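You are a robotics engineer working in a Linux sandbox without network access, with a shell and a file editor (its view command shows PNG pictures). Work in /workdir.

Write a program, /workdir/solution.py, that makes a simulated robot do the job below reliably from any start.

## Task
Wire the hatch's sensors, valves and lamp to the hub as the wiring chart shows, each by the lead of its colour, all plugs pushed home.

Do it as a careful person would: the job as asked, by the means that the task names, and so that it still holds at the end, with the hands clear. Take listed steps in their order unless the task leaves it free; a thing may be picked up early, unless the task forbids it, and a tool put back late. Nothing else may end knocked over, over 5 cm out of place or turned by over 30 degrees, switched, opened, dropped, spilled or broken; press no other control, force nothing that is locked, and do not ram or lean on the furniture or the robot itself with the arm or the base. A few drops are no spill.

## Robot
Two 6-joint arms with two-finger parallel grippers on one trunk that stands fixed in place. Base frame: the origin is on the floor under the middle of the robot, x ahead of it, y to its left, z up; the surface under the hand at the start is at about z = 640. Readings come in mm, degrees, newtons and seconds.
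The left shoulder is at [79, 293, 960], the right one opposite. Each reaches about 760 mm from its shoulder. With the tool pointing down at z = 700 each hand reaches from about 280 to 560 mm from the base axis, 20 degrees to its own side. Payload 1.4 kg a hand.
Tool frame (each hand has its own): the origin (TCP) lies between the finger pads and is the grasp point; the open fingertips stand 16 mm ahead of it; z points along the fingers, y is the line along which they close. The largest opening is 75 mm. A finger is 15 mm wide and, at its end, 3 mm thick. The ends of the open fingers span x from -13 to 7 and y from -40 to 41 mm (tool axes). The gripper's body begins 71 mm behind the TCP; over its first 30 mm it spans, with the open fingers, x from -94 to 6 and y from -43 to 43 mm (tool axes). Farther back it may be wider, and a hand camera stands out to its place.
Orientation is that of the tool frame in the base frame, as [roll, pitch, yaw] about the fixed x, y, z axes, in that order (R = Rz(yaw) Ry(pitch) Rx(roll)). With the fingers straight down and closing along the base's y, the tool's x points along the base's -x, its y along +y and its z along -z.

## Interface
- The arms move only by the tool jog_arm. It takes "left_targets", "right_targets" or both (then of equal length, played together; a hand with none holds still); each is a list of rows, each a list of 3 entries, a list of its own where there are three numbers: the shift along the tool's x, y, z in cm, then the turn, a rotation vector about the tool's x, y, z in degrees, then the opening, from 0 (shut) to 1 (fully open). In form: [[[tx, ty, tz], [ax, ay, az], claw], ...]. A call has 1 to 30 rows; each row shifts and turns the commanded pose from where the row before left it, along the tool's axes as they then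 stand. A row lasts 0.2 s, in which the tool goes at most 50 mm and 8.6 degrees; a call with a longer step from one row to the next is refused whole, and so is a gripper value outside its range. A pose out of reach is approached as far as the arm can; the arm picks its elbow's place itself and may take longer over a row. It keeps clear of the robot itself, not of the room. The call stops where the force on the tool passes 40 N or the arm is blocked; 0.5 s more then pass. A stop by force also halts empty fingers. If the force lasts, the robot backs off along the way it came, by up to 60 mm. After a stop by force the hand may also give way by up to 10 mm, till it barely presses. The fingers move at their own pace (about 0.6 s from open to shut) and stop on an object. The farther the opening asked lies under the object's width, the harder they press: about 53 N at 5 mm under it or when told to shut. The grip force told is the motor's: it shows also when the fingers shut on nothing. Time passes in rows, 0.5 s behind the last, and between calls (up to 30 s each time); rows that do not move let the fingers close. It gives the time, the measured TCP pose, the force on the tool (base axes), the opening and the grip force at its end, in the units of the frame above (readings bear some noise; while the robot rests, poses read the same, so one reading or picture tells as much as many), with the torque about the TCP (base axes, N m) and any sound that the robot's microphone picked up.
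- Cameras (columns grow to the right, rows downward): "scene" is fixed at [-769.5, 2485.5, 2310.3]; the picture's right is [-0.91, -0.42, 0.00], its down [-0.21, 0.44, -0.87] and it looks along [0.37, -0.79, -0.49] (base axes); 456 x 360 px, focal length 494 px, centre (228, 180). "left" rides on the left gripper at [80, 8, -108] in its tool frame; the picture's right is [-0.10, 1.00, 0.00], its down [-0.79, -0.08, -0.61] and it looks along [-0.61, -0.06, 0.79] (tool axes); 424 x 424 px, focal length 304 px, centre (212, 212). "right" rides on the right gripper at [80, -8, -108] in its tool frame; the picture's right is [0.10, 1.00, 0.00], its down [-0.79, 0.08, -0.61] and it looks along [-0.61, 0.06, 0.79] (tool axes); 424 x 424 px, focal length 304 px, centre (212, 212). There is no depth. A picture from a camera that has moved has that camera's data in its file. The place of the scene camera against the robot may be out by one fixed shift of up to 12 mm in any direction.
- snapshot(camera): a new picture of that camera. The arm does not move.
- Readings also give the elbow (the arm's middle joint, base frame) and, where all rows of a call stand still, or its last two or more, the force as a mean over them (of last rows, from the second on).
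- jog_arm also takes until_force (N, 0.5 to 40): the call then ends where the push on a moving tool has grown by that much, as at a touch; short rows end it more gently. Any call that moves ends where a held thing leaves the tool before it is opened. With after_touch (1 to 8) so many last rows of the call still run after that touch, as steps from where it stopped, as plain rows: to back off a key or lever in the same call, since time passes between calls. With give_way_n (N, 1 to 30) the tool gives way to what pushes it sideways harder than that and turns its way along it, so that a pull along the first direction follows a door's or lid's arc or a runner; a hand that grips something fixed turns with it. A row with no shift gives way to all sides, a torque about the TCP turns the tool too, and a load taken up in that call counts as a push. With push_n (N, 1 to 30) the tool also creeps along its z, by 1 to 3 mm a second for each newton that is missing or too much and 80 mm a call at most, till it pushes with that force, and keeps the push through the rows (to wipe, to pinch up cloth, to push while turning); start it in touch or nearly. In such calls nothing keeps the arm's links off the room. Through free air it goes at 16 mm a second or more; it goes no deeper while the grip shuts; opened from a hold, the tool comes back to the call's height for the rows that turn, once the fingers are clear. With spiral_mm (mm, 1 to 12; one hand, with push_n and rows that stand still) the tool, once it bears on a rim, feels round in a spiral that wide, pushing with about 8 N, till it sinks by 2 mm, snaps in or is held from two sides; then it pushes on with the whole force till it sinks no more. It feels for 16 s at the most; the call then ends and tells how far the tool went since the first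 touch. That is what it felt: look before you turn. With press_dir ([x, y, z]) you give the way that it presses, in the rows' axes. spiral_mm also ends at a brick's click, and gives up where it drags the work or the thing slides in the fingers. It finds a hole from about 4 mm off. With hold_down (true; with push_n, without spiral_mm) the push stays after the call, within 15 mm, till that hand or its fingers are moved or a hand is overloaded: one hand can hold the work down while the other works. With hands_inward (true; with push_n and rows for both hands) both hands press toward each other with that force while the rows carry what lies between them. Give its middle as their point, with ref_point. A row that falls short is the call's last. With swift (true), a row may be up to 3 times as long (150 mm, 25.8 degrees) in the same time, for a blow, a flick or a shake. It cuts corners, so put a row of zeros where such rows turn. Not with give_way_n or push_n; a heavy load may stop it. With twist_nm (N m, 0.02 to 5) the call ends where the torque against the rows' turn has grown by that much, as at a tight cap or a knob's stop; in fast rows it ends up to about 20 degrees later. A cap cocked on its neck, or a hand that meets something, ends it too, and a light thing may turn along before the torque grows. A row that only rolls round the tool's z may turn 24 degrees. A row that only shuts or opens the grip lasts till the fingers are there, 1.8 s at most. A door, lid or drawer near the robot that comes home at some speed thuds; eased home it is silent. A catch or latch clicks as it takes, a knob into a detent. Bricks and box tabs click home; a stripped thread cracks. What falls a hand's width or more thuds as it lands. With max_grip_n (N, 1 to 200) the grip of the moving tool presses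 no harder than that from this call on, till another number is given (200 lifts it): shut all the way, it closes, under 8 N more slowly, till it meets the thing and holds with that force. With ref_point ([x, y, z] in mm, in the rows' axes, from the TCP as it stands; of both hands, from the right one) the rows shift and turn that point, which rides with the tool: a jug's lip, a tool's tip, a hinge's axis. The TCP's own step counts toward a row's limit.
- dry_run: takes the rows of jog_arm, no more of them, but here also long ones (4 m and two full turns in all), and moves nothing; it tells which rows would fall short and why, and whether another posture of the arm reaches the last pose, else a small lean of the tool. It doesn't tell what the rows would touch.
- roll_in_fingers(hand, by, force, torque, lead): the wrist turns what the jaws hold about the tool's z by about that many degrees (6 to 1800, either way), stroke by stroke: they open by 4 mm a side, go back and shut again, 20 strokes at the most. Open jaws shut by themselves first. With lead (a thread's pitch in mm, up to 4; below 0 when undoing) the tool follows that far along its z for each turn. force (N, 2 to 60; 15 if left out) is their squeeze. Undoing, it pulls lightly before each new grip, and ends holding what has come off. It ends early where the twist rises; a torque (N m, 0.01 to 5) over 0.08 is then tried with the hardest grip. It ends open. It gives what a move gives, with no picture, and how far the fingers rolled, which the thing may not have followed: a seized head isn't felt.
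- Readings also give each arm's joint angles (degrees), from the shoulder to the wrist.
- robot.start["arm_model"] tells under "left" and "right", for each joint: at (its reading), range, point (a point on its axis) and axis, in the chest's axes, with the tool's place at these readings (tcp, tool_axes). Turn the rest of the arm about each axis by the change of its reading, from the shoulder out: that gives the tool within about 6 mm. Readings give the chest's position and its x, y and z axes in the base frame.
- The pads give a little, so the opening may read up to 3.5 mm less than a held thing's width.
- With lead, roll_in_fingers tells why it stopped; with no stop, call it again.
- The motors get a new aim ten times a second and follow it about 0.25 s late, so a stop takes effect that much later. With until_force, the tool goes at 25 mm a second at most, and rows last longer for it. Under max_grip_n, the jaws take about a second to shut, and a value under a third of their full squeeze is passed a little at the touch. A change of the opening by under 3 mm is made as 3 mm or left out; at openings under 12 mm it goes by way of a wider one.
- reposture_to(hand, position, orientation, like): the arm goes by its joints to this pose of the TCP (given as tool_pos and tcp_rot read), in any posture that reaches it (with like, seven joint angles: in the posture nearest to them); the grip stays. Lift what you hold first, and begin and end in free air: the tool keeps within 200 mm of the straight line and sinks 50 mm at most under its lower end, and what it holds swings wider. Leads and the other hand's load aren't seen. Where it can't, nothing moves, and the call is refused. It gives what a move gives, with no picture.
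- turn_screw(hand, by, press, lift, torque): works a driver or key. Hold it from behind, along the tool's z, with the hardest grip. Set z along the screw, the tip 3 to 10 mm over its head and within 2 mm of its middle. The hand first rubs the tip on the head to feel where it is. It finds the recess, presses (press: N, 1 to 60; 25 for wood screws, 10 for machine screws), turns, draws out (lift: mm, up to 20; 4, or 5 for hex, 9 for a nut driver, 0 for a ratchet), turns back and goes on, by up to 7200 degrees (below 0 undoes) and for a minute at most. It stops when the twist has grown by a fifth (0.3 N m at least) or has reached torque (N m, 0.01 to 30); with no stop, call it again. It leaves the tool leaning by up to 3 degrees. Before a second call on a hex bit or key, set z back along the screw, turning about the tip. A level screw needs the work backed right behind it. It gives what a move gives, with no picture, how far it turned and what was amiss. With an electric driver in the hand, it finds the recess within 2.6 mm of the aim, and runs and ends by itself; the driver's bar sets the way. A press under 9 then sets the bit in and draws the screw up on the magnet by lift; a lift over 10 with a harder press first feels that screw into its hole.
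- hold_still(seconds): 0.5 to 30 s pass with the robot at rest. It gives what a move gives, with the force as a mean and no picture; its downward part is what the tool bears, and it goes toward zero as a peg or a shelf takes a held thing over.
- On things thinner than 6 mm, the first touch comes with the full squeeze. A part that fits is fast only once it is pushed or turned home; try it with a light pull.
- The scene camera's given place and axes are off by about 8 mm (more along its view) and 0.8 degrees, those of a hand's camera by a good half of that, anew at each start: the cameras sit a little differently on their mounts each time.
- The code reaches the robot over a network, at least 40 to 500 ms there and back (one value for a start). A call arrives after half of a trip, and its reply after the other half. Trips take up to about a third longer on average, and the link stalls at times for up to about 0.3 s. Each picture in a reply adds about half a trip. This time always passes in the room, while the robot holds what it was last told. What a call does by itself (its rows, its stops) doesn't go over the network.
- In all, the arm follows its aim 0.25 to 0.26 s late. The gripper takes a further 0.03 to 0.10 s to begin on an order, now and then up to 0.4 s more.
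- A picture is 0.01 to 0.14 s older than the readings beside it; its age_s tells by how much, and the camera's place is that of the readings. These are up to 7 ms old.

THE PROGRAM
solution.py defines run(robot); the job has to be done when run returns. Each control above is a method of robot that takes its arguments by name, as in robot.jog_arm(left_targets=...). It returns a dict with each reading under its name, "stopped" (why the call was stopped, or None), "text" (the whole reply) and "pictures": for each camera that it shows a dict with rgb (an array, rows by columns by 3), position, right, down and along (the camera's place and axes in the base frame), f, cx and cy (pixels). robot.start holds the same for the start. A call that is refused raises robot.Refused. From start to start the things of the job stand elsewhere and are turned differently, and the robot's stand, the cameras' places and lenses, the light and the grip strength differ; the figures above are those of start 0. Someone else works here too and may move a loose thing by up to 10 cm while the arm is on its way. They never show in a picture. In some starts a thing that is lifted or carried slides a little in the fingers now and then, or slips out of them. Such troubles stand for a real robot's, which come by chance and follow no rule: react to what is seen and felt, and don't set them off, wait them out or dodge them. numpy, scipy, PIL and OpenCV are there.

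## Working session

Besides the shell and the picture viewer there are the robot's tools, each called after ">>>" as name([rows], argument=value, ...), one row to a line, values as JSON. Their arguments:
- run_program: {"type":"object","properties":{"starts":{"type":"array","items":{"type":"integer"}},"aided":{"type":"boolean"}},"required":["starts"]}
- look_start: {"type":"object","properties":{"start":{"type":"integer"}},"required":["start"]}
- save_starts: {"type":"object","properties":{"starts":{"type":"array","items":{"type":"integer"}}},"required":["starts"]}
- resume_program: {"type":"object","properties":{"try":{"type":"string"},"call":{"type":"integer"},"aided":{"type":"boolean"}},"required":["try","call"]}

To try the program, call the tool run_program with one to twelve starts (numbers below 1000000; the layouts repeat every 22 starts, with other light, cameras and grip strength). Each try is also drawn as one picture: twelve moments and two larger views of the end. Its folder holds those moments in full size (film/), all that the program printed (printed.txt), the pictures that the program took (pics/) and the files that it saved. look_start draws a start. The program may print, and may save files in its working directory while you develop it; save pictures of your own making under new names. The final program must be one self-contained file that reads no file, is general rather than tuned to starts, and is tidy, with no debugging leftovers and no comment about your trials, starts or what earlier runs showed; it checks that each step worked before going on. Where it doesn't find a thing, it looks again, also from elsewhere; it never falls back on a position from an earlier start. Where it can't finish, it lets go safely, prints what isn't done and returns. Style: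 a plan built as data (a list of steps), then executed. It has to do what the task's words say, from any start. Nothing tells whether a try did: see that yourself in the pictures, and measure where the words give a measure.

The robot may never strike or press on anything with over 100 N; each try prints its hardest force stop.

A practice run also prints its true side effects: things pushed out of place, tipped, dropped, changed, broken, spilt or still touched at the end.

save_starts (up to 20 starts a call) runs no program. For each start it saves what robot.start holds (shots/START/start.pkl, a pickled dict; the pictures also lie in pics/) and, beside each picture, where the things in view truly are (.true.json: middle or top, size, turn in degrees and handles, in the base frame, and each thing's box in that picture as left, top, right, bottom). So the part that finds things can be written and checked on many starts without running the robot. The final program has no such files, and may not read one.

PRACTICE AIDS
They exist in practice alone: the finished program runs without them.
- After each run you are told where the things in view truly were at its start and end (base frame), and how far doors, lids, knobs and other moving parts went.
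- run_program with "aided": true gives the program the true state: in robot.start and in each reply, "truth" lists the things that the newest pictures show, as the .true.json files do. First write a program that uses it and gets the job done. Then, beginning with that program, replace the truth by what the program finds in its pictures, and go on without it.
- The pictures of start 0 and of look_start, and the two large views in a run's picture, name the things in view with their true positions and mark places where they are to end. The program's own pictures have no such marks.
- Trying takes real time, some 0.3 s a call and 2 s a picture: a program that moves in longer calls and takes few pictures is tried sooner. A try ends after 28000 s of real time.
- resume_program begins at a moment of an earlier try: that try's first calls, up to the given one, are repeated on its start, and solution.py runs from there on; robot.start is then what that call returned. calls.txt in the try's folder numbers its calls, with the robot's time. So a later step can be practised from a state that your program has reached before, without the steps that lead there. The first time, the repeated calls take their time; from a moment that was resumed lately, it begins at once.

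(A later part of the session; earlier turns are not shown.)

View /workdir/dev/sheet0.png

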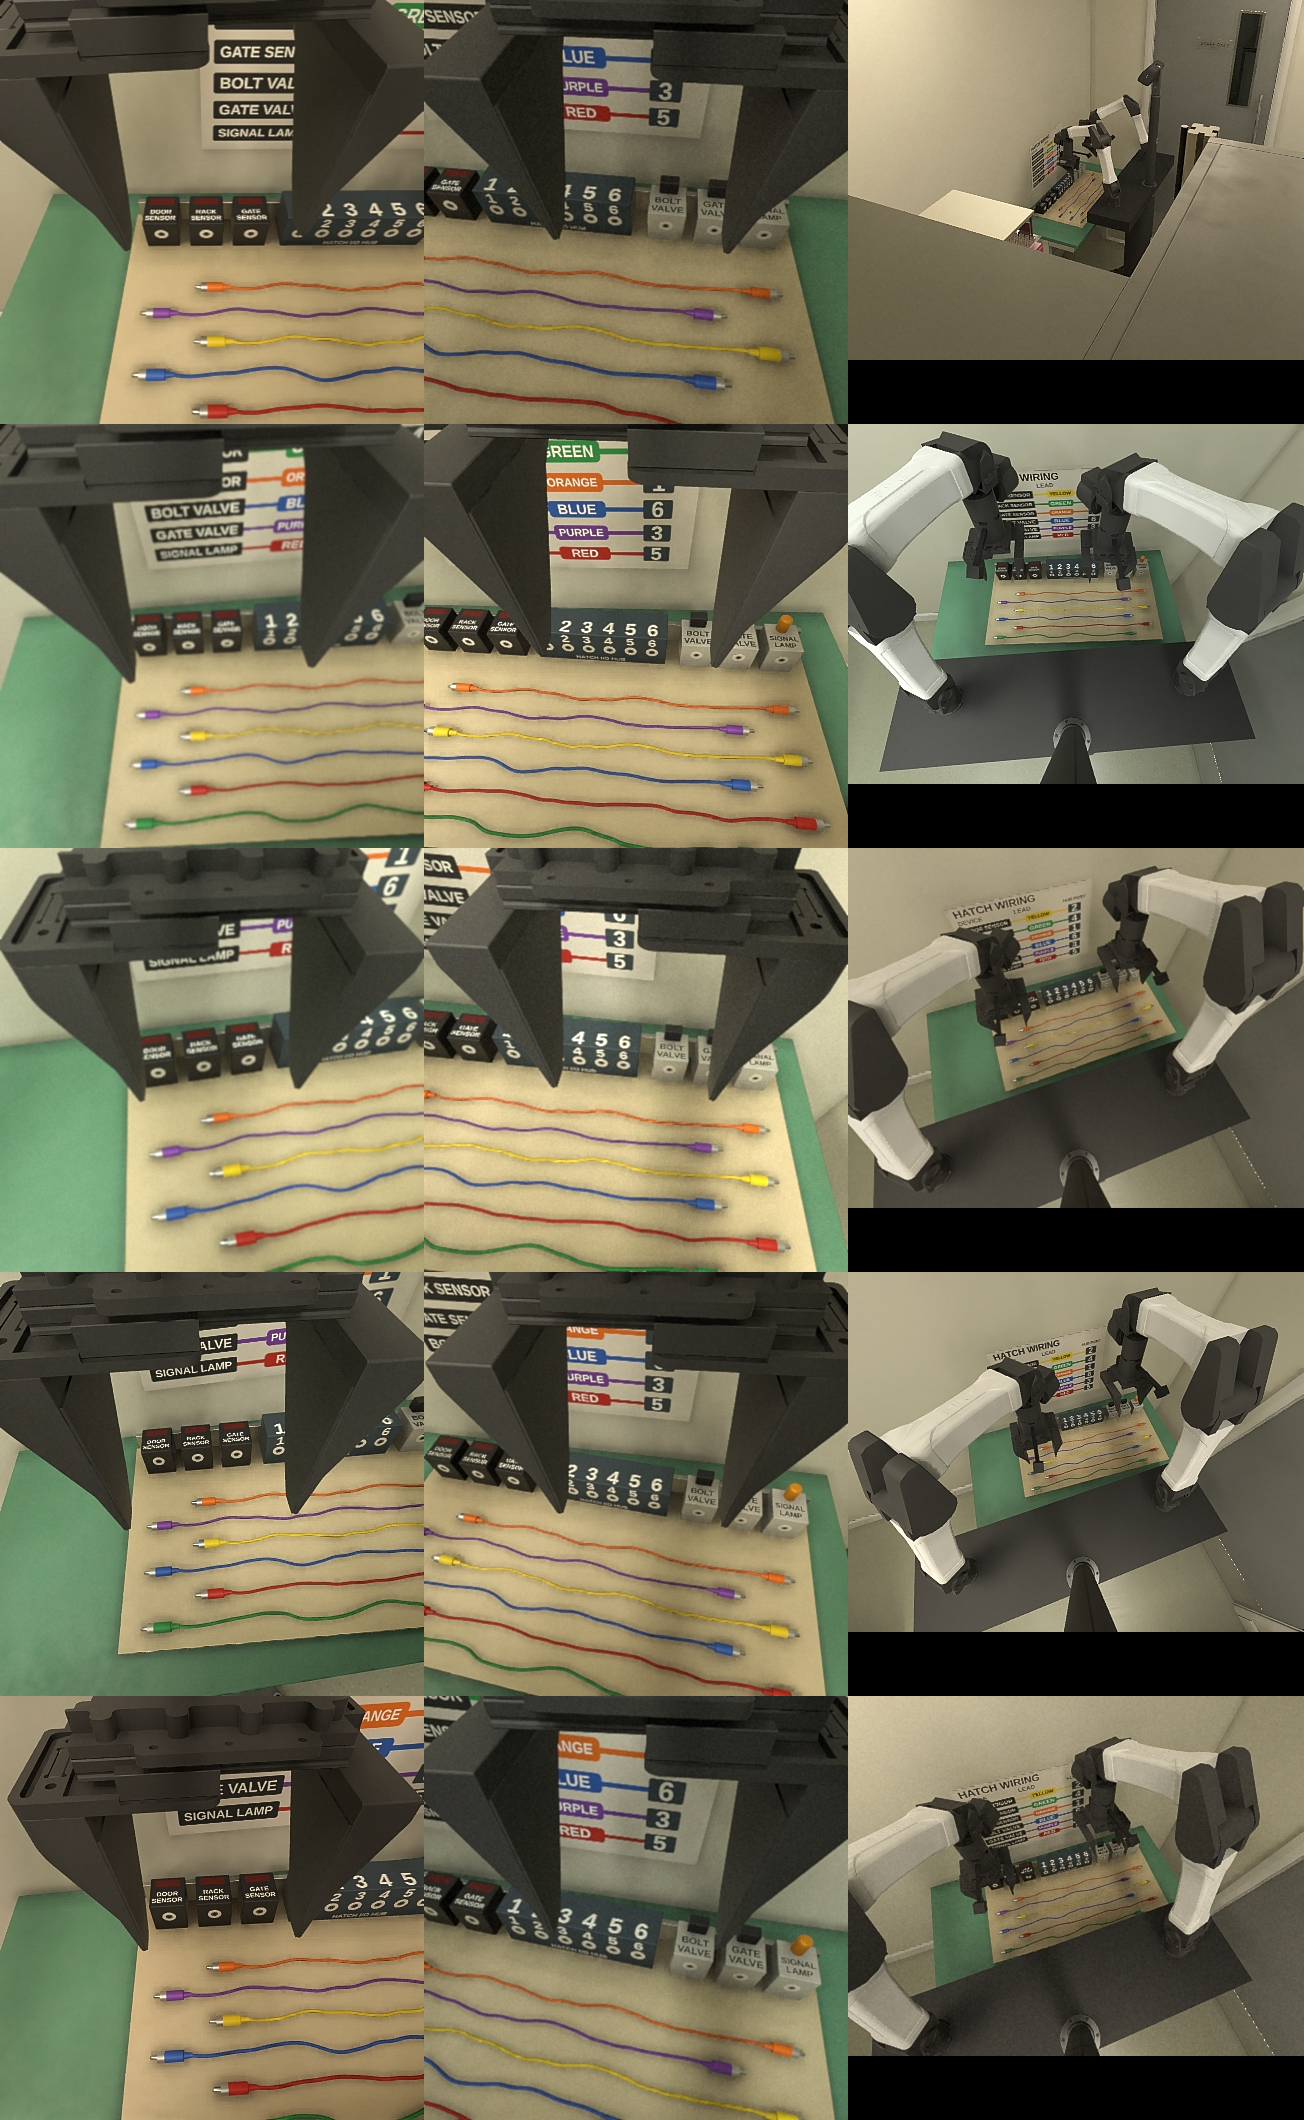

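View /workdir/dev/sheet1.png

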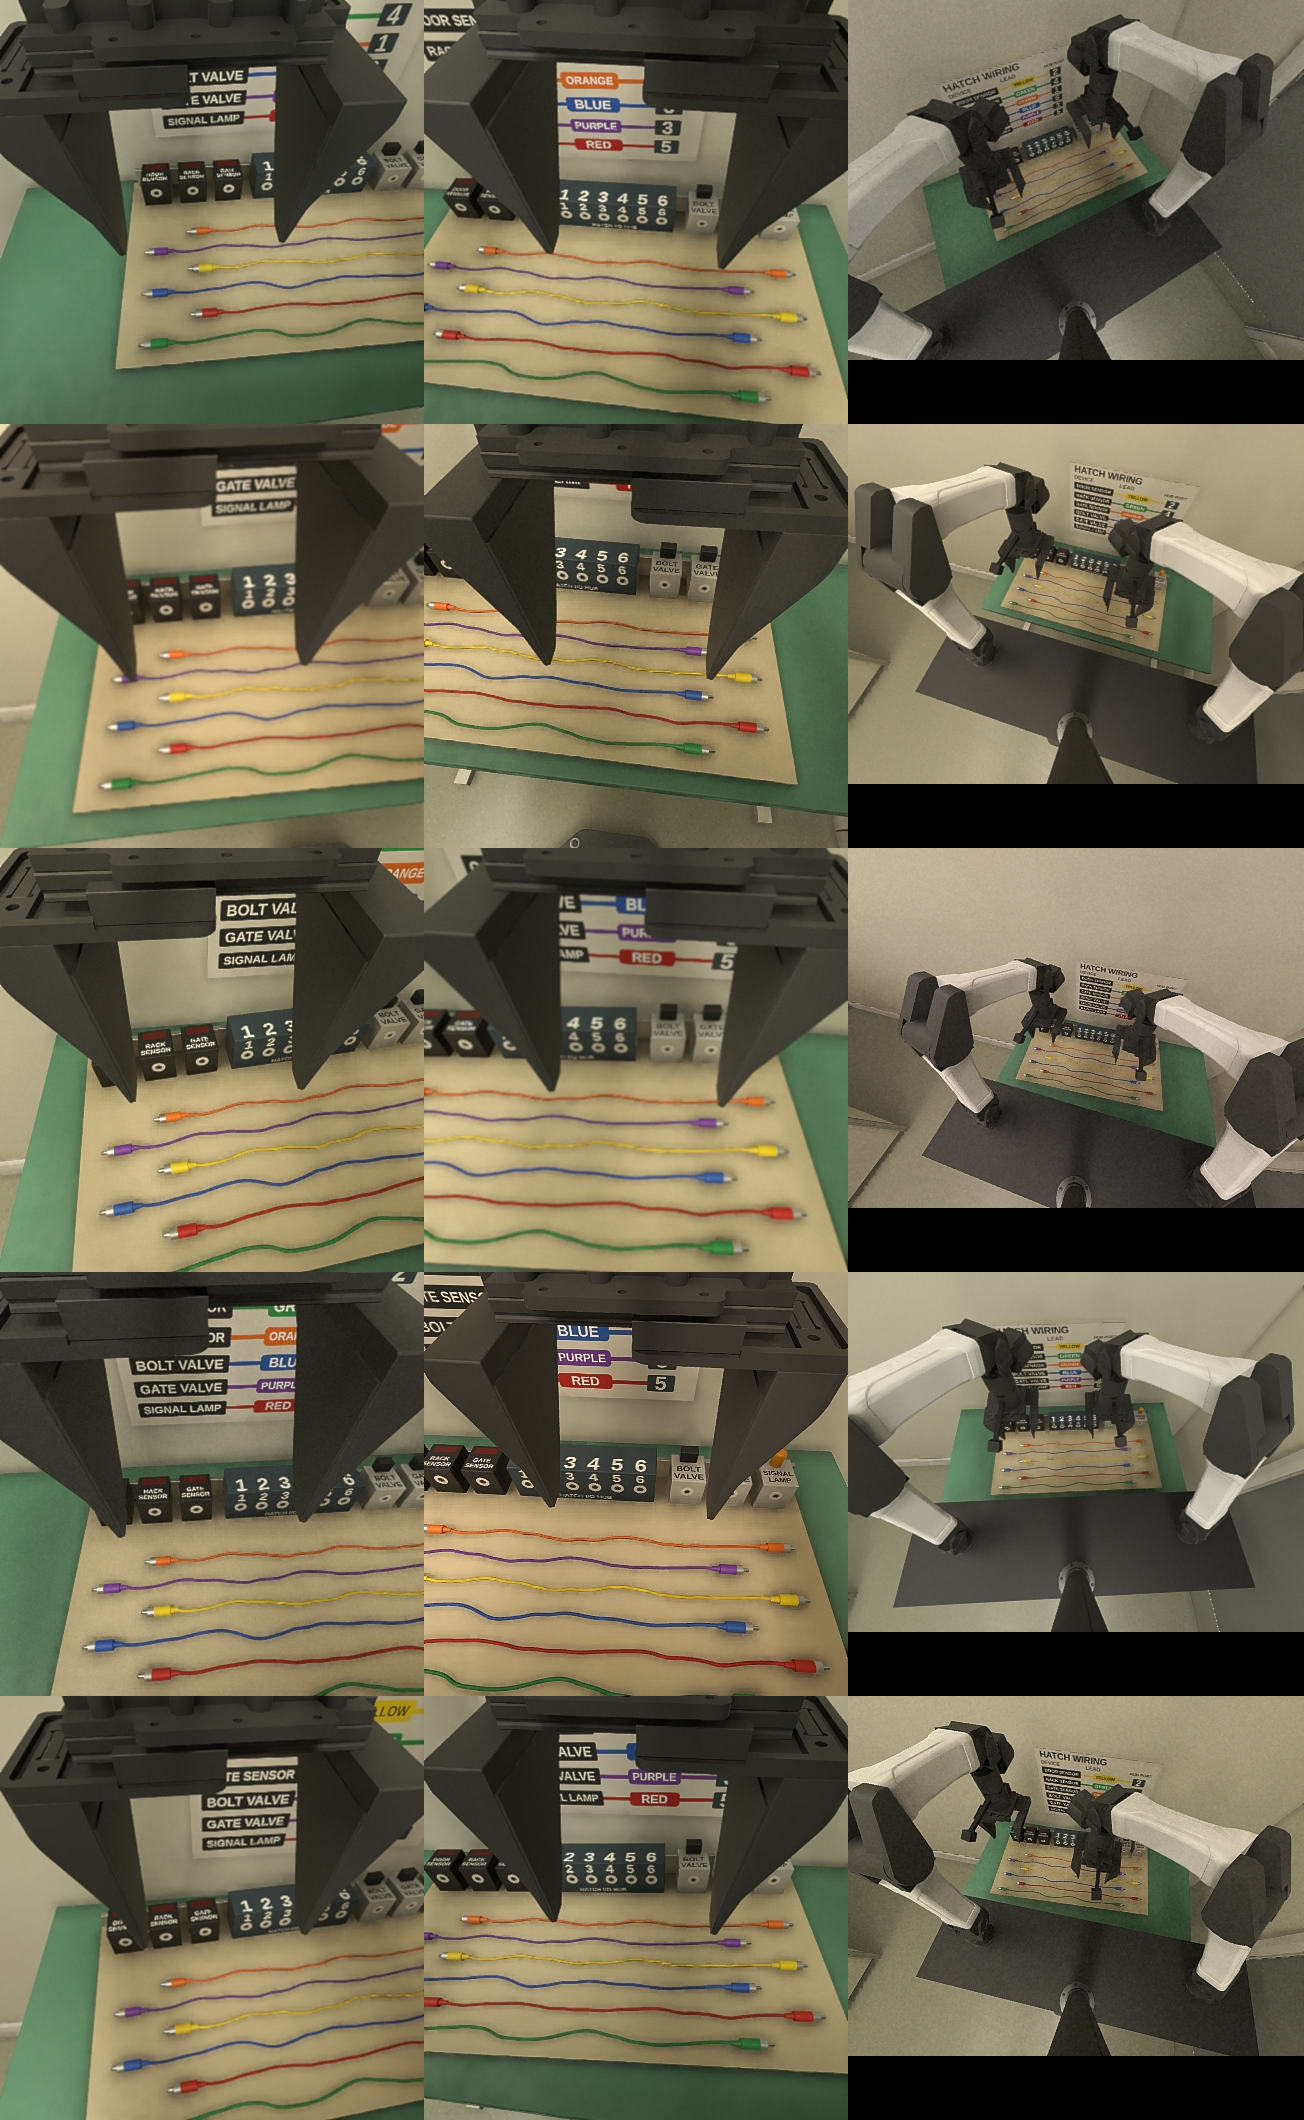

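View /workdir/dev/sheet2.png

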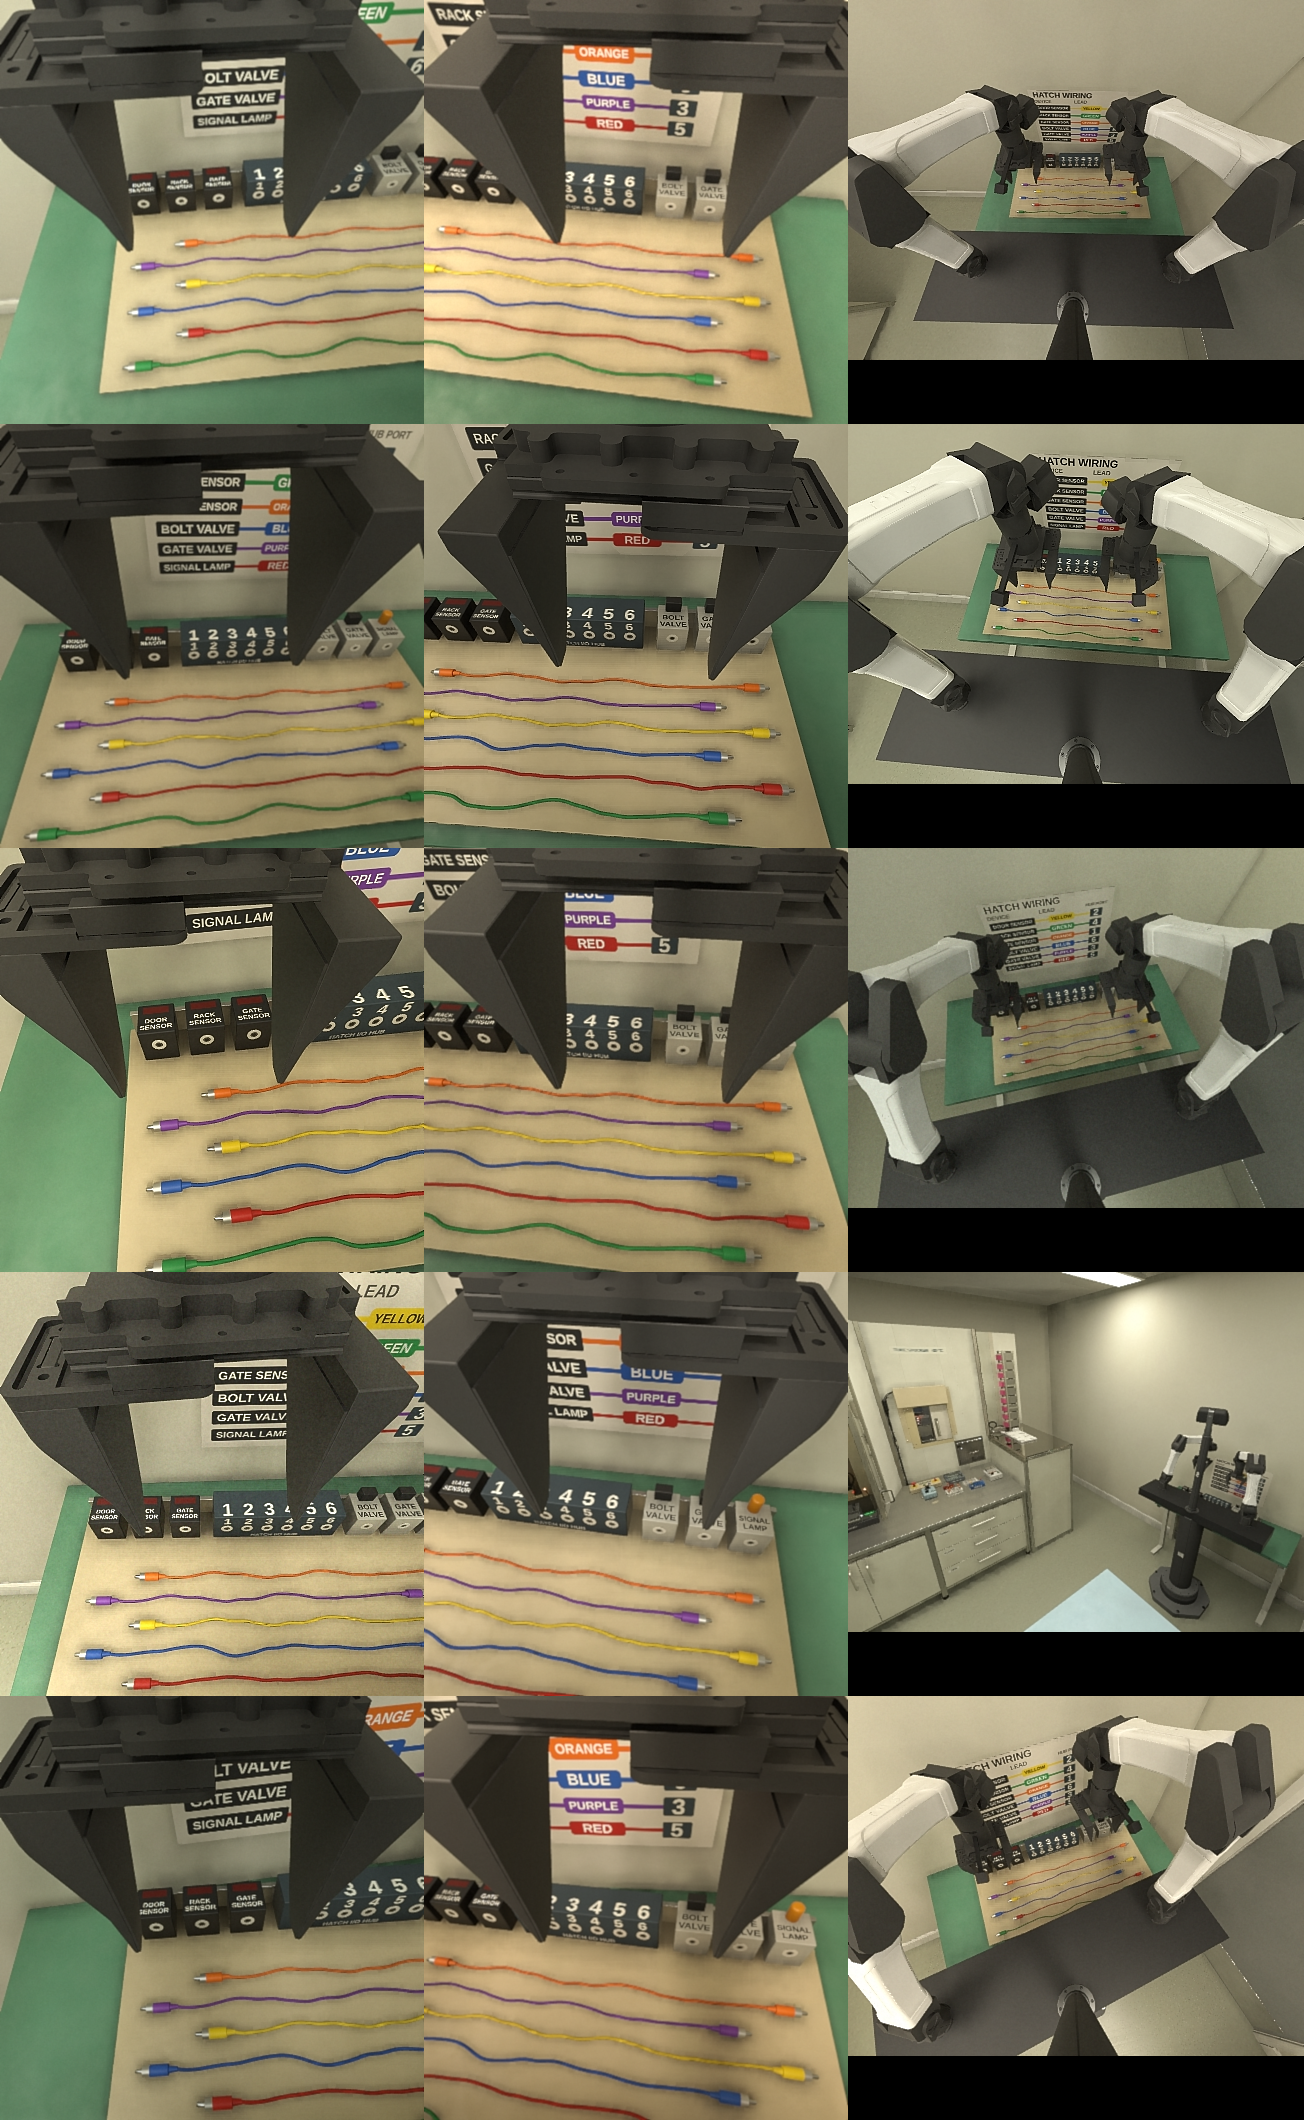

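```bash
cd /workdir && cat > dev/m2.py <<'E'
import pickle, json, numpy as np, cv2
from scipy.spatial.transform import Rotation as Rot
np.set_printoptions(precision=2,suppress=True,linewidth=200)
for s in range(20):
    d=pickle.load(open(f'shots/{s}/start.pkl','rb'))
    for h in('left','right'):
        R=Rot.from_euler('xyz',d[h+'_tcp_rot'],degrees=True).as_matrix(); p=np.array(d[h+'_tool_pos'])
        c=d['pictures'][h]
        print(s,h,R.T@(np.array(c['position'])-p),R.T@c['right'],R.T@c['along'],c['f'],c['cx'],c['cy'],c['rgb'].shape)
    c=d['pictures']['scene']; print('     scene',c['position'],c['along'],c['f'],c['rgb'].shape)
print(c.keys())
E
python3 dev/m2.py
```

```text
0 left [  79.72    7.11 -108.52] [-0.1  1.  -0. ] [-0.61 -0.06  0.79] 303.5 212.0 212.0 (424, 424, 3)
0 right [  80.22   -7.96 -107.5 ] [ 0.1  1.  -0. ] [-0.61  0.06  0.79] 303.5 212.0 212.0 (424, 424, 3)
     scene [-769.5 2485.5 2310.3] [ 0.37 -0.79 -0.49] 494.5 (360, 456, 3)
1 left [  80.18    8.08 -108.37] [-0.1  1.  -0. ] [-0.61 -0.06  0.79] 303.5 212.0 212.0 (424, 424, 3)
1 right [  80.18   -7.47 -107.68] [0.1 1.  0. ] [-0.61  0.06  0.79] 303.5 212.0 212.0 (424, 424, 3)
     scene [  23.    -5.1 1462.9] [ 0.41 -0.03 -0.91] 223.2 (360, 456, 3)
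2 left [  79.37    7.86 -108.38] [-0.1  1.   0. ] [-0.61 -0.06  0.79] 303.5 212.0 212.0 (424, 424, 3)
2 right [  79.41   -7.68 -107.83] [0.1 1.  0. ] [-0.61  0.06  0.79] 303.5 212.0 212.0 (424, 424, 3)
     scene [  20.6  -21.8 1463.6] [ 0.4  -0.13 -0.91] 230.8 (360, 456, 3)
3 left [  80.36    7.57 -108.27] [-0.1  1.  -0. ] [-0.61 -0.06  0.79] 303.5 212.0 212.0 (424, 424, 3)
3 right [  80.51   -7.78 -107.52] [ 0.1  1.  -0. ] [-0.61  0.06  0.79] 303.5 212.0 212.0 (424, 424, 3)
     scene [  21.4  -21.8 1464.1] [ 0.41 -0.13 -0.9 ] 189.8 (360, 456, 3)
4 left [  80.12    7.73 -108.68] [-0.1  1.  -0. ] [-0.61 -0.06  0.79] 303.5 212.0 212.0 (424, 424, 3)
4 right [  80.36   -7.62 -107.42] [ 0.1  1.  -0. ] [-0.61  0.06  0.79] 303.5 212.0 212.0 (424, 424, 3)
     scene [  24.9  -24.9 1467.7] [ 0.45 -0.16 -0.88] 225.6 (360, 456, 3)
5 left [  79.51    7.34 -108.24] [-0.1  1.   0. ] [-0.61 -0.06  0.79] 303.5 212.0 212.0 (424, 424, 3)
5 right [  79.72   -8.35 -107.18] [ 0.1  1.  -0. ] [-0.61  0.06  0.79] 303.5 212.0 212.0 (424, 424, 3)
     scene [  19.   -33.6 1466. ] [ 0.4  -0.21 -0.89] 219.0 (360, 456, 3)
6 left [  79.32    7.87 -108.21] [-0.1  1.   0. ] [-0.61 -0.06  0.79] 303.5 212.0 212.0 (424, 424, 3)
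6 right [  79.41   -8.04 -107.23] [0.1 1.  0. ] [-0.61  0.06  0.79] 303.5 212.0 212.0 (424, 424, 3)
     scene [  21.8   19.7 1463.9] [ 0.41  0.12 -0.9 ] 211.6 (360, 456, 3)
7 left [  80.12    8.05 -108.45] [-0.1  1.   0. ] [-0.61 -0.06  0.79] 303.5 212.0 212.0 (424, 424, 3)
7 right [  79.67   -7.23 -107.44] [0.1 1.  0. ] [-0.61  0.06  0.79] 303.5 212.0 212.0 (424, 424, 3)
     scene [  35.5   23.2 1476.8] [ 0.55  0.16 -0.82] 177.3 (360, 456, 3)
8 left [  79.45    7.75 -108.32] [-0.1  1.   0. ] [-0.61 -0.06  0.79] 303.5 212.0 212.0 (424, 424, 3)
8 right [  80.12   -8.34 -107.43] [0.1 1.  0. ] [-0.61  0.06  0.79] 303.5 212.0 212.0 (424, 424, 3)
     scene [  23.2   -3.  1462.9] [ 0.41 -0.02 -0.91] 212.1 (360, 456, 3)
9 left [  79.89    7.68 -108.5 ] [-0.1  1.   0. ] [-0.61 -0.06  0.79] 303.5 212.0 212.0 (424, 424, 3)
9 right [  79.99   -8.44 -107.55] [0.1 1.  0. ] [-0.61  0.06  0.79] 303.5 212.0 212.0 (424, 424, 3)
     scene [  23.9   14.6 1464.6] [ 0.43  0.09 -0.9 ] 202.2 (360, 456, 3)
10 left [  80.41    7.87 -108.34] [-0.1  1.   0. ] [-0.61 -0.06  0.79] 303.5 212.0 212.0 (424, 424, 3)
10 right [  79.6    -7.46 -107.65] [0.1 1.  0. ] [-0.61  0.06  0.79] 303.5 212.0 212.0 (424, 424, 3)
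     scene [  29.9    1.5 1468.2] [ 0.48  0.01 -0.88] 175.5 (360, 456, 3)
11 left [  79.83    7.7  -108.5 ] [-0.1  1.  -0. ] [-0.61 -0.06  0.79] 303.5 212.0 212.0 (424, 424, 3)
11 right [  78.21   -7.88 -105.42] [0.1 1.  0. ] [-0.61  0.06  0.79] 303.5 212.0 212.0 (424, 424, 3)
     scene [  27.2    5.4 1466.1] [ 0.45  0.03 -0.89] 236.5 (360, 456, 3)
12 left [  79.54    7.4  -108.38] [-0.1  1.  -0. ] [-0.61 -0.06  0.79] 303.5 212.0 212.0 (424, 424, 3)
12 right [  80.15   -8.31 -107.26] [0.1 1.  0. ] [-0.61  0.06  0.79] 303.5 212.0 212.0 (424, 424, 3)
     scene [  24.9  -16.3 1465.6] [ 0.44 -0.1  -0.89] 234.1 (360, 456, 3)
13 left [  79.09    7.47 -108.62] [-0.1  1.  -0. ] [-0.61 -0.06  0.79] 303.5 212.0 212.0 (424, 424, 3)
13 right [  79.35   -8.35 -107.48] [ 0.1  1.  -0. ] [-0.61  0.06  0.79] 303.5 212.0 212.0 (424, 424, 3)
     scene [-1606.   -596.   1883.7] [ 0.6   0.72 -0.36] 241.0 (360, 456, 3)
14 left [  79.33    7.73 -108.44] [-0.1  1.  -0. ] [-0.61 -0.06  0.79] 303.5 212.0 212.0 (424, 424, 3)
14 right [  79.39   -8.11 -107.55] [0.1 1.  0. ] [-0.61  0.06  0.79] 303.5 212.0 212.0 (424, 424, 3)
     scene [  16.5  -28.8 1462.6] [ 0.37 -0.17 -0.91] 224.6 (360, 456, 3)
15 left [  79.66    8.35 -108.14] [-0.1  1.   0. ] [-0.61 -0.06  0.79] 303.5 212.0 212.0 (424, 424, 3)
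15 right [  79.54   -7.27 -107.41] [0.1 1.  0. ] [-0.61  0.06  0.79] 303.5 212.0 212.0 (424, 424, 3)
     scene [  22.7   -8.1 1462.9] [ 0.41 -0.05 -0.91] 170.3 (360, 456, 3)
16 left [  79.92    7.76 -108.23] [-0.1  1.  -0. ] [-0.61 -0.06  0.79] 303.5 212.0 212.0 (424, 424, 3)
16 right [  80.52   -7.22 -107.45] [ 0.1  1.  -0. ] [-0.61  0.06  0.79] 303.5 212.0 212.0 (424, 424, 3)
     scene [  15.4  -17.6 1459.1] [ 0.35 -0.1  -0.93] 205.5 (360, 456, 3)
17 left [  80.02    7.41 -108.41] [-0.1  1.  -0. ] [-0.61 -0.06  0.79] 303.5 212.0 212.0 (424, 424, 3)
17 right [  79.54   -7.9  -106.  ] [ 0.1  1.  -0. ] [-0.61  0.06  0.79] 303.5 212.0 212.0 (424, 424, 3)
     scene [  16.    15.3 1459.1] [ 0.35  0.09 -0.93] 208.3 (360, 456, 3)
18 left [  80.35    7.81 -108.11] [-0.1  1.  -0. ] [-0.61 -0.06  0.79] 303.5 212.0 212.0 (424, 424, 3)
18 right [  79.72   -7.56 -107.49] [ 0.1  1.  -0. ] [-0.61  0.06  0.79] 303.5 212.0 212.0 (424, 424, 3)
     scene [  32.6    9.6 1471.3] [ 0.51  0.06 -0.86] 172.5 (360, 456, 3)
19 left [  80.59    7.62 -108.71] [-0.1  1.  -0. ] [-0.61 -0.06  0.79] 303.5 212.0 212.0 (424, 424, 3)
19 right [  80.33   -7.39 -107.56] [ 0.1  1.  -0. ] [-0.61  0.06  0.79] 303.5 212.0 212.0 (424, 424, 3)
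     scene [  23.9   32.4 1469.4] [ 0.45  0.21 -0.87] 205.1 (360, 456, 3)
dict_keys(['position', 'right', 'down', 'along', 'f', 'cx', 'cy', 'age_s', 'rgb'])
```

```bash
cd /workdir && cat > solution.py <<'E'
import numpy as np, pickle, os, time
from scipy.spatial.transform import Rotation as Rot
np.set_printoptions(precision=1,suppress=True,linewidth=200)
DOWN=np.diag([-1.,1,-1])
def ori(yaw,tilt):
    return Rot.from_euler('z',yaw,degrees=True).as_matrix()@Rot.from_euler('y',-tilt,degrees=True).as_matrix()@DOWN
LOG=[]
def run(robot):
    print(os.getcwd(), os.listdir('.'))
    cmd={h:[np.array(robot.start[h+'_tool_pos']),Rot.from_euler('xyz',robot.start[h+'_tcp_rot'],degrees=True).as_matrix()] for h in('left','right')}
    def move(h,p,R,g=1.0):
        p=np.array(p,float); p0,R0=cmd[h]
        rv=Rot.from_matrix(R0.T@R).as_rotvec(degrees=True)
        n=int(max(1,np.ceil(np.linalg.norm(p-p0)/30),np.ceil(np.linalg.norm(rv)/7)))
        rows=[];Rc=R0
        for i in range(n):
            rows.append([list(Rc.T@(p-p0)/n/10),list(rv/n),g]); Rc=Rc@Rot.from_rotvec(rv/n,degrees=True).as_matrix()
        t=time.time()
        r=robot.jog_arm(**{h+'_targets':rows})
        cmd[h]=[p,R]
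        Rm=Rot.from_euler('xyz',r[h+'_tcp_rot'],degrees=True).as_matrix()
        print(h,n,'t',r['time_s'],'real %.1f'%(time.time()-t),p,'err',np.array(r[h+'_tool_pos'])-p,Rot.from_matrix(Rm@R.T).as_rotvec(degrees=True),r[h+'_ft_force'],r['stopped'],list(r['pictures']))
        LOG.append(r)
        return r
    def snap(c):
        t=time.time()
        r=robot.snapshot(camera=c); LOG.append(r); print('snap',c,'real %.1f'%(time.time()-t)); return r
    r=move('left',[380,170,800],ori(0,0)); print(r['text']); print(r.keys())
    r=snap('left'); print(r['text']); print(r.keys())
    for i in range(3): move('left',[380,170,800],ori(0,0))
    move('left',[420,170,740],ori(0,20)); snap('left')
    move('left',[460,170,710],ori(0,25)); snap('left')
    move('left',[460,170,710],ori(0,25),0.17); snap('left')
    move('left',[460,40,720],ori(0,25)); snap('left')
    move('left',[460,-30,720],ori(0,25)); snap('left')
    move('left',[380,0,860],ori(0,35)); snap('left')
    move('left',[400,150,780],ori(0,0),0.3); snap('left')
    move('right',[400,-60,820],ori(90,45)); snap('right'); snap('scene')
    move('right',[400,-200,800],ori(0,20)); snap('right')
    move('right',[450,-200,720],ori(0,25)); snap('right')
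    move('left',[450,170,740],ori(90,20),0.5); snap('left')
    move('left',[450,170,700],ori(90,20),0.5); snap('left'); snap('scene')
    print(robot.dry_run(left_targets=[[[0,0,-5],[0,0,0],1],[[-60,0,0],[0,0,0],1]]))
    pickle.dump(LOG,open('log.pkl','wb'))
E
```

```text
(no output)
```

>>> run_program(starts=[1], aided=true)

```text
start 1: the program ran to its end; ended at 42 s after 32 calls; force stops 0; side effects: io plate is still touched; orange lead a is still touched; picture: runs/002_start1/film.png
truly, at the start (base frame, mm): yellow lead middle [372.0, -66.0, 650.0]; yellow plug middle [381.0, 180.0, 654.0], turned 178.0 degrees; yellow plug middle [362.0, -313.0, 654.0], turned -179.0 degrees; green lead middle [267.0, 8.0, 650.0]; green plug middle [276.0, 254.0, 654.0], turned 179.0 degrees; green plug middle [257.0, -239.0, 654.0], turned 179.0 degrees; orange lead middle [444.0, -69.0, 650.0]; orange plug middle [453.0, 177.0, 654.0], turned 178.0 degrees; orange plug middle [434.0, -316.0, 654.0], turned -179.0 degrees; blue lead middle [339.0, 5.0, 650.0]; blue plug middle [348.0, 251.0, 654.0], turned -178.0 degrees; blue plug middle [329.0, -242.0, 654.0], turned 180.0 degrees; purple lead middle [411.0, 2.0, 650.0]; purple plug middle [420.0, 249.0, 654.0], turned 178.0 degrees; purple plug middle [401.0, -245.0, 654.0], turned -179.0 degrees; red lead middle [300.0, -64.0, 650.0]
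truly, at the end (base frame, mm): yellow lead middle [372.0, -66.0, 650.0]; yellow plug middle [381.0, 180.0, 654.0], turned 178.0 degrees; yellow plug middle [362.0, -313.0, 654.0], turned 178.0 degrees; green lead middle [267.0, 8.0, 650.0]; green plug middle [276.0, 254.0, 654.0], turned 178.0 degrees; green plug middle [257.0, -239.0, 654.0], turned 178.0 degrees; orange lead middle [444.0, -69.0, 651.0]; orange plug middle [454.0, 177.0, 654.0], turned -3.0 degrees; orange plug middle [431.0, -316.0, 654.0], turned 178.0 degrees; blue lead middle [339.0, 5.0, 650.0]; blue plug middle [348.0, 251.0, 654.0], turned 179.0 degrees; purple lead middle [411.0, 2.0, 650.0]; purple plug middle [420.0, 249.0, 654.0], turned 178.0 degrees; purple plug middle [401.0, -245.0, 654.0], turned 178.0 degrees; red lead middle [300.0, -64.0, 650.0]; red plug middle [309.0, 183.0, 654.0], turned -2.0 degrees
': 'yellow lead', 'centre': [372.0, -66.0, 650.0], 'corners': [[380.0, 157.0, 654.0], [363.0, -290.0, 654.0], [363.0, -290.0, 654.0], [380.0, 157.0, 654.0]], 'top_z': 654.0}, {'name': 'yellow plug', 'centre': [381.0, 180.0, 654.0], 'size': [13.0, 13.0, 50.0], 'yaw': 178.0, 'tilt': 90, 'foot_top_z': [648.0, 661.0]}, {'name': 'yellow plug', 'centre': [362.0, -313.0, 654.0], 'size': [13.0, 13.0, 50.0], 'yaw': 178.0, 'tilt': 90, 'foot_top_z': [648.0, 661.0]}, {'name': 'green lead', 'centre': [267.0, 8.0, 650.0], 'corners': [[275.0, 231.0, 654.0], [258.0, -216.0, 654.0], [258.0, -216.0, 654.0], [275.0, 231.0, 654.0]], 'top_z': 654.0}, {'name': 'green plug', 'centre': [276.0, 254.0, 654.0], 'size': [13.0, 13.0, 50.0], 'yaw': 178.0, 'tilt': 90, 'foot_top_z': [648.0, 661.0]}, {'name': 'green plug', 'centre': [257.0, -239.0, 654.0], 'size': [13.0, 13.0, 50.0], 'yaw': 178.0, 'tilt': 90, 'foot_top_z':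 [648.0, 661.0]}, {'name': 'orange lead', 'centre': [444.0, -69.0, 651.0], 'corners': [[453.0, 155.0, 654.0], [432.0, -293.0, 654.0], [432.0, -293.0, 654.0], [453.0, 155.0, 654.0]], 'top_z': 654.0}, {'name': 'orange plug', 'centre': [454.0, 177.0, 654.0], 'size': [13.0, 13.0, 50.0], 'yaw': -2.0, 'tilt': 90, 'foot_top_z': [646.0, 662.0]}, {'name': 'orange plug', 'centre': [431.0, -316.0, 654.0], 'size': [13.0, 13.0, 50.0], 'yaw': 178.0, 'tilt': 90, 'foot_top_z': [646.0, 662.0]}, {'name': 'blue lead', 'centre': [339.0, 5.0, 650.0], 'corners': [[347.0, 229.0, 654.0], [330.0, -219.0, 654.0], [330.0, -219.0, 654.0], [347.0, 229.0, 654.0]], 'top_z': 654.0}, {'name': 'blue plug', 'centre': [348.0, 251.0, 654.0], 'size': [13.0, 13.0, 50.0], 'yaw': 179.0, 'tilt': 90, 'foot_top_z': [648.0, 661.0]}, {'name': 'purple lead', 'centre': [411.0, 2.0, 650.0], 'corners': [[419.0, 226.0, 654.0], [402.0, -222.0, 654.0], [402.0, -222.0, 654.0], [419.0, 226.0, 654.0]], 'top_z': 654.0}, {'name': 'purple plug', 'centre': [420.0, 249.0, 654.0], 'size': [13.0, 13.0, 50.0], 'yaw': 178.0, 'tilt': 90, 'foot_top_z': [648.0, 661.0]}, {'name': 'purple plug', 'centre': [401.0, -245.0, 654.0], 'size': [13.0, 13.0, 50.0], 'yaw': 178.0, 'tilt': 90, 'foot_top_z': [648.0, 661.0]}, {'name': 'red lead', 'centre': [300.0, -64.0, 650.0], 'corners': [[308.0, 160.0, 654.0], [291.0, -288.0, 654.0], [291.0, -288.0, 654.0], [308.0, 160.0, 654.0]], 'top_z': 654.0}, {'name': 'red plug', 'centre': [309.0, 183.0, 654.0], 'size': [13.0, 13.0, 50.0], 'yaw': -2.0, 'tilt': 90, 'foot_top_z': [648.0, 661.0]}], 'pictures': {}}
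```

```bash
cd /workdir && ls -R runs | head -80; cut -c1-400 runs/002_start1/printed.txt; cat runs/002_start1/calls.txt | cut -c1-200 | head -40
```

```text
runs:
002_start1

runs/002_start1:
calls.txt
film
film.png
log.pkl
pics
printed.txt
solution.py

runs/002_start1/film:
00_0s.png
01_5s.png
02_10s.png
03_10s.png
04_17s.png
05_22s.png
06_28s.png
07_34s.png
08_40s.png
09_40s.png
10_42s.png
11_42s.png

runs/002_start1/pics:
000_left.json
000_left.png
000_right.json
000_right.png
000_scene.json
000_scene.png
002_left.json
002_left.png
008_left.json
008_left.png
010_left.json
010_left.png
013_left.json
013_left.png
015_left.json
015_left.png
018_left.json
018_left.png
020_left.json
020_left.png
023_left.json
023_left.png
025_right.json
025_right.png
026_scene.json
026_scene.png
028_right.json
028_right.png
031_right.json
031_right.png
033_left.json
033_left.png
036_left.json
036_left.png
037_scene.json
037_scene.png
/workdir/runs/002_start1 ['.link', 'solution.py', 'printed.txt', 'pics']
left 8 t 2.3 real 2.8 [380. 170. 800.] err [-4.8  0.7  2.1] [0.5 0.5 0.6] [-1.8, 0.1, 0.9] None []
time_s: 2.3
left_tool_pos: [375.2, 170.7, 802.1]
left_tcp_rot: [179.5, -0.5, -179.4]
left_ft_force: [-1.8, 0.1, 0.9]
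left_moment: [0.04, 0.02, 0.03]
left_gripper_width: 74.9
left_grasp_force: 0.0
left_joint angles: [19.9, 34.8, 0.0, 101.2, 44.6, 90.3, 20.4]
left_elbow: [220.9, 242.0, 1177.1]
right_tool_pos: [314.5, -110.9, 979.4]
right_tcp_rot: [179.4, 0.0, -179.5]
right_ft_force: [0.2, 0.5, -0.5]
right_moment: [0.03, 0.01, -0.05]
right_gripper_width: 74.9
right_grasp_force: 0.1
right_joint angles: [32.2, 17.7, 0.0, 84.2, 77.8, 89.5, 31.7]
right_elbow: [145.0, -247.0, 1212.0]
left joints allow a turn about the tool's z of: [140.0, -100.0]
chest position: [-0.0, 0.0, 960.0]
chest axes: [[1.0, 0.0, 0.0], [0.0, 1.0, 0.0], [0.0, 0.0, 1.0]]
head pan, tilt: [-4.3, 65.6]
dict_keys(['stopped', 'text', 'time_s', 'left_tool_pos', 'left_tcp_rot', 'left_ft_force', 'left_moment', 'left_gripper_width', 'left_grasp_force', 'left_joint angles', 'left_elbow', 'right_tool_pos', 'right_tcp_rot', 'right_ft_force', 'right_moment', 'right_gripper_width', 'right_grasp_force', 'right_joint angles', 'right_elbow', "left joints allow a turn about the tool's z of", 'chest position', 
snap left real 1.5
taken
dict_keys(['stopped', 'text', 'taken', 'truth', 'pictures'])
left 1 t 4.1 real 1.6 [380. 170. 800.] err [-2.3  0.7  0.5] [ 0.3 -0.1  0.3] [-2.0, 0.6, 0.4] None []
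left 1 t 5.2 real 1.0 [380. 170. 800.] err [-2.2  0.7  0.5] [ 0.3 -0.1  0.3] [-3.0, 0.1, 1.3] None []
left 1 t 6.4 real 1.6 [380. 170. 800.] err [-2.2  0.7  0.4] [ 0.3 -0.1  0.3] [-2.7, 1.1, 1.6] None []
left 3 t 8.0 real 1.7 [420. 170. 740.] err [-10.4   1.8   1. ] [0.1 2.7 0.3] [-0.1, 0.0, 1.1] None []
snap left real 1.3
left 2 t 10.0 real 1.5 [460. 170. 710.] err [-6.1  0.5  0.8] [-0.5  1.2  0.2] [-2.3, 0.2, 1.7] None []
snap left real 1.2
left 1 t 12.2 real 1.8 [460. 170. 710.] err [-1.8 -0.4  1.7] [-0.5  0.2  0.1] [0.4, 0.1, 2.3] None []
snap left real 1.2
left 5 t 14.8 real 2.1 [460.  40. 720.] err [ 3.1 -3.5  3.1] [-1.  -0.8 -1.3] [-3.3, 2.5, 0.9] None []
snap left real 1.2
left 3 t 17.0 real 1.8 [460. -30. 720.] err [ 2.7 -3.   2.9] [-1.1 -0.7 -1.1] [-3.1, 2.2, 1.1] None []
snap left real 1.6
left 6 t 19.4 real 1.9 [380.   0. 860.] err [ 37.2 -13.6 -71.6] [ 0.4  5.9 -0.4] [3.6, -3.0, -1.0] None []
snap left real 1.2
left 6 t 22.2 real 2.4 [400. 150. 780.] err [ 39.9 -15.8 -69.5] [0.4 2.9 1. ] [-3.3, 1.9, 2.0] None []
snap left real 1.6
right 14 t 26.6 real 3.7 [400. -60. 820.] err [-2.6 -3.8 -0.7] [-1.5  1.2 -2. ] [-3.4, -0.7, 1.0] None []
snap right real 4.2
snap scene real 1.4
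right 14 t 31.7 real 3.9 [ 400. -200.  800.] err [2.5 3.3 0.8] [ 0.6 -0.9  1.6] [-3.2, -0.9, 1.1] None []
snap right real 1.3
right 4 t 34.1 real 2.0 [ 450. -200.  720.] err [-6.7  1.9 -0.7] [ 0.5  1.3 -0.5] [-2.7, -1.1, 1.8] None []
snap right real 1.5
left 14 t 38.5 real 4.6 [450. 170. 740.] err [ 22.8 -19.7 -68.9] [-1.3  7.  -2.5] [-3.8, 1.1, 3.4] None []
snap left real 2.2
left 2 t 40.5 real 3.3 [450. 170. 700.] err [ 15.7 -15.9 -46.2] [-0.2  8.7 -0.9] [-2.6, -1.7, 39.0] None []
snap left real 2.0
snap scene real 1.5
{'stopped': None, 'text': "left hand would fall short: row 2 (row 2: the arm can't take that pose from this posture; short by 108.0 mm and 0.0 degrees; no clear posture reaches the last pose from here; it does with the tool turned by [21.0, -20.0, -9.0] degrees about the base axes)", 'left hand would fall short': "row 2 (row 2: the arm can't take that pose from this posture; short by 108.0 mm and 
1 2.3 s jog_arm
2 2.8 s snapshot
3 4.1 s jog_arm
4 5.2 s jog_arm
5 6.4 s jog_arm
6 8.0 s jog_arm
7 8.4 s snapshot
8 10.0 s jog_arm
9 10.4 s snapshot
10 12.2 s jog_arm
11 12.6 s snapshot
12 14.8 s jog_arm
13 15.2 s snapshot
14 17.0 s jog_arm
15 17.4 s snapshot
16 19.4 s jog_arm
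17 19.8 s snapshot
18 22.2 s jog_arm
19 22.6 s snapshot
20 26.6 s jog_arm
21 27.0 s snapshot
22 27.7 s snapshot
23 31.7 s jog_arm
24 32.1 s snapshot
25 34.1 s jog_arm
26 34.5 s snapshot
27 38.5 s jog_arm
28 38.9 s snapshot
29 40.5 s jog_arm
30 40.9 s snapshot
31 41.6 s snapshot
32 42.2 s dry_run
```

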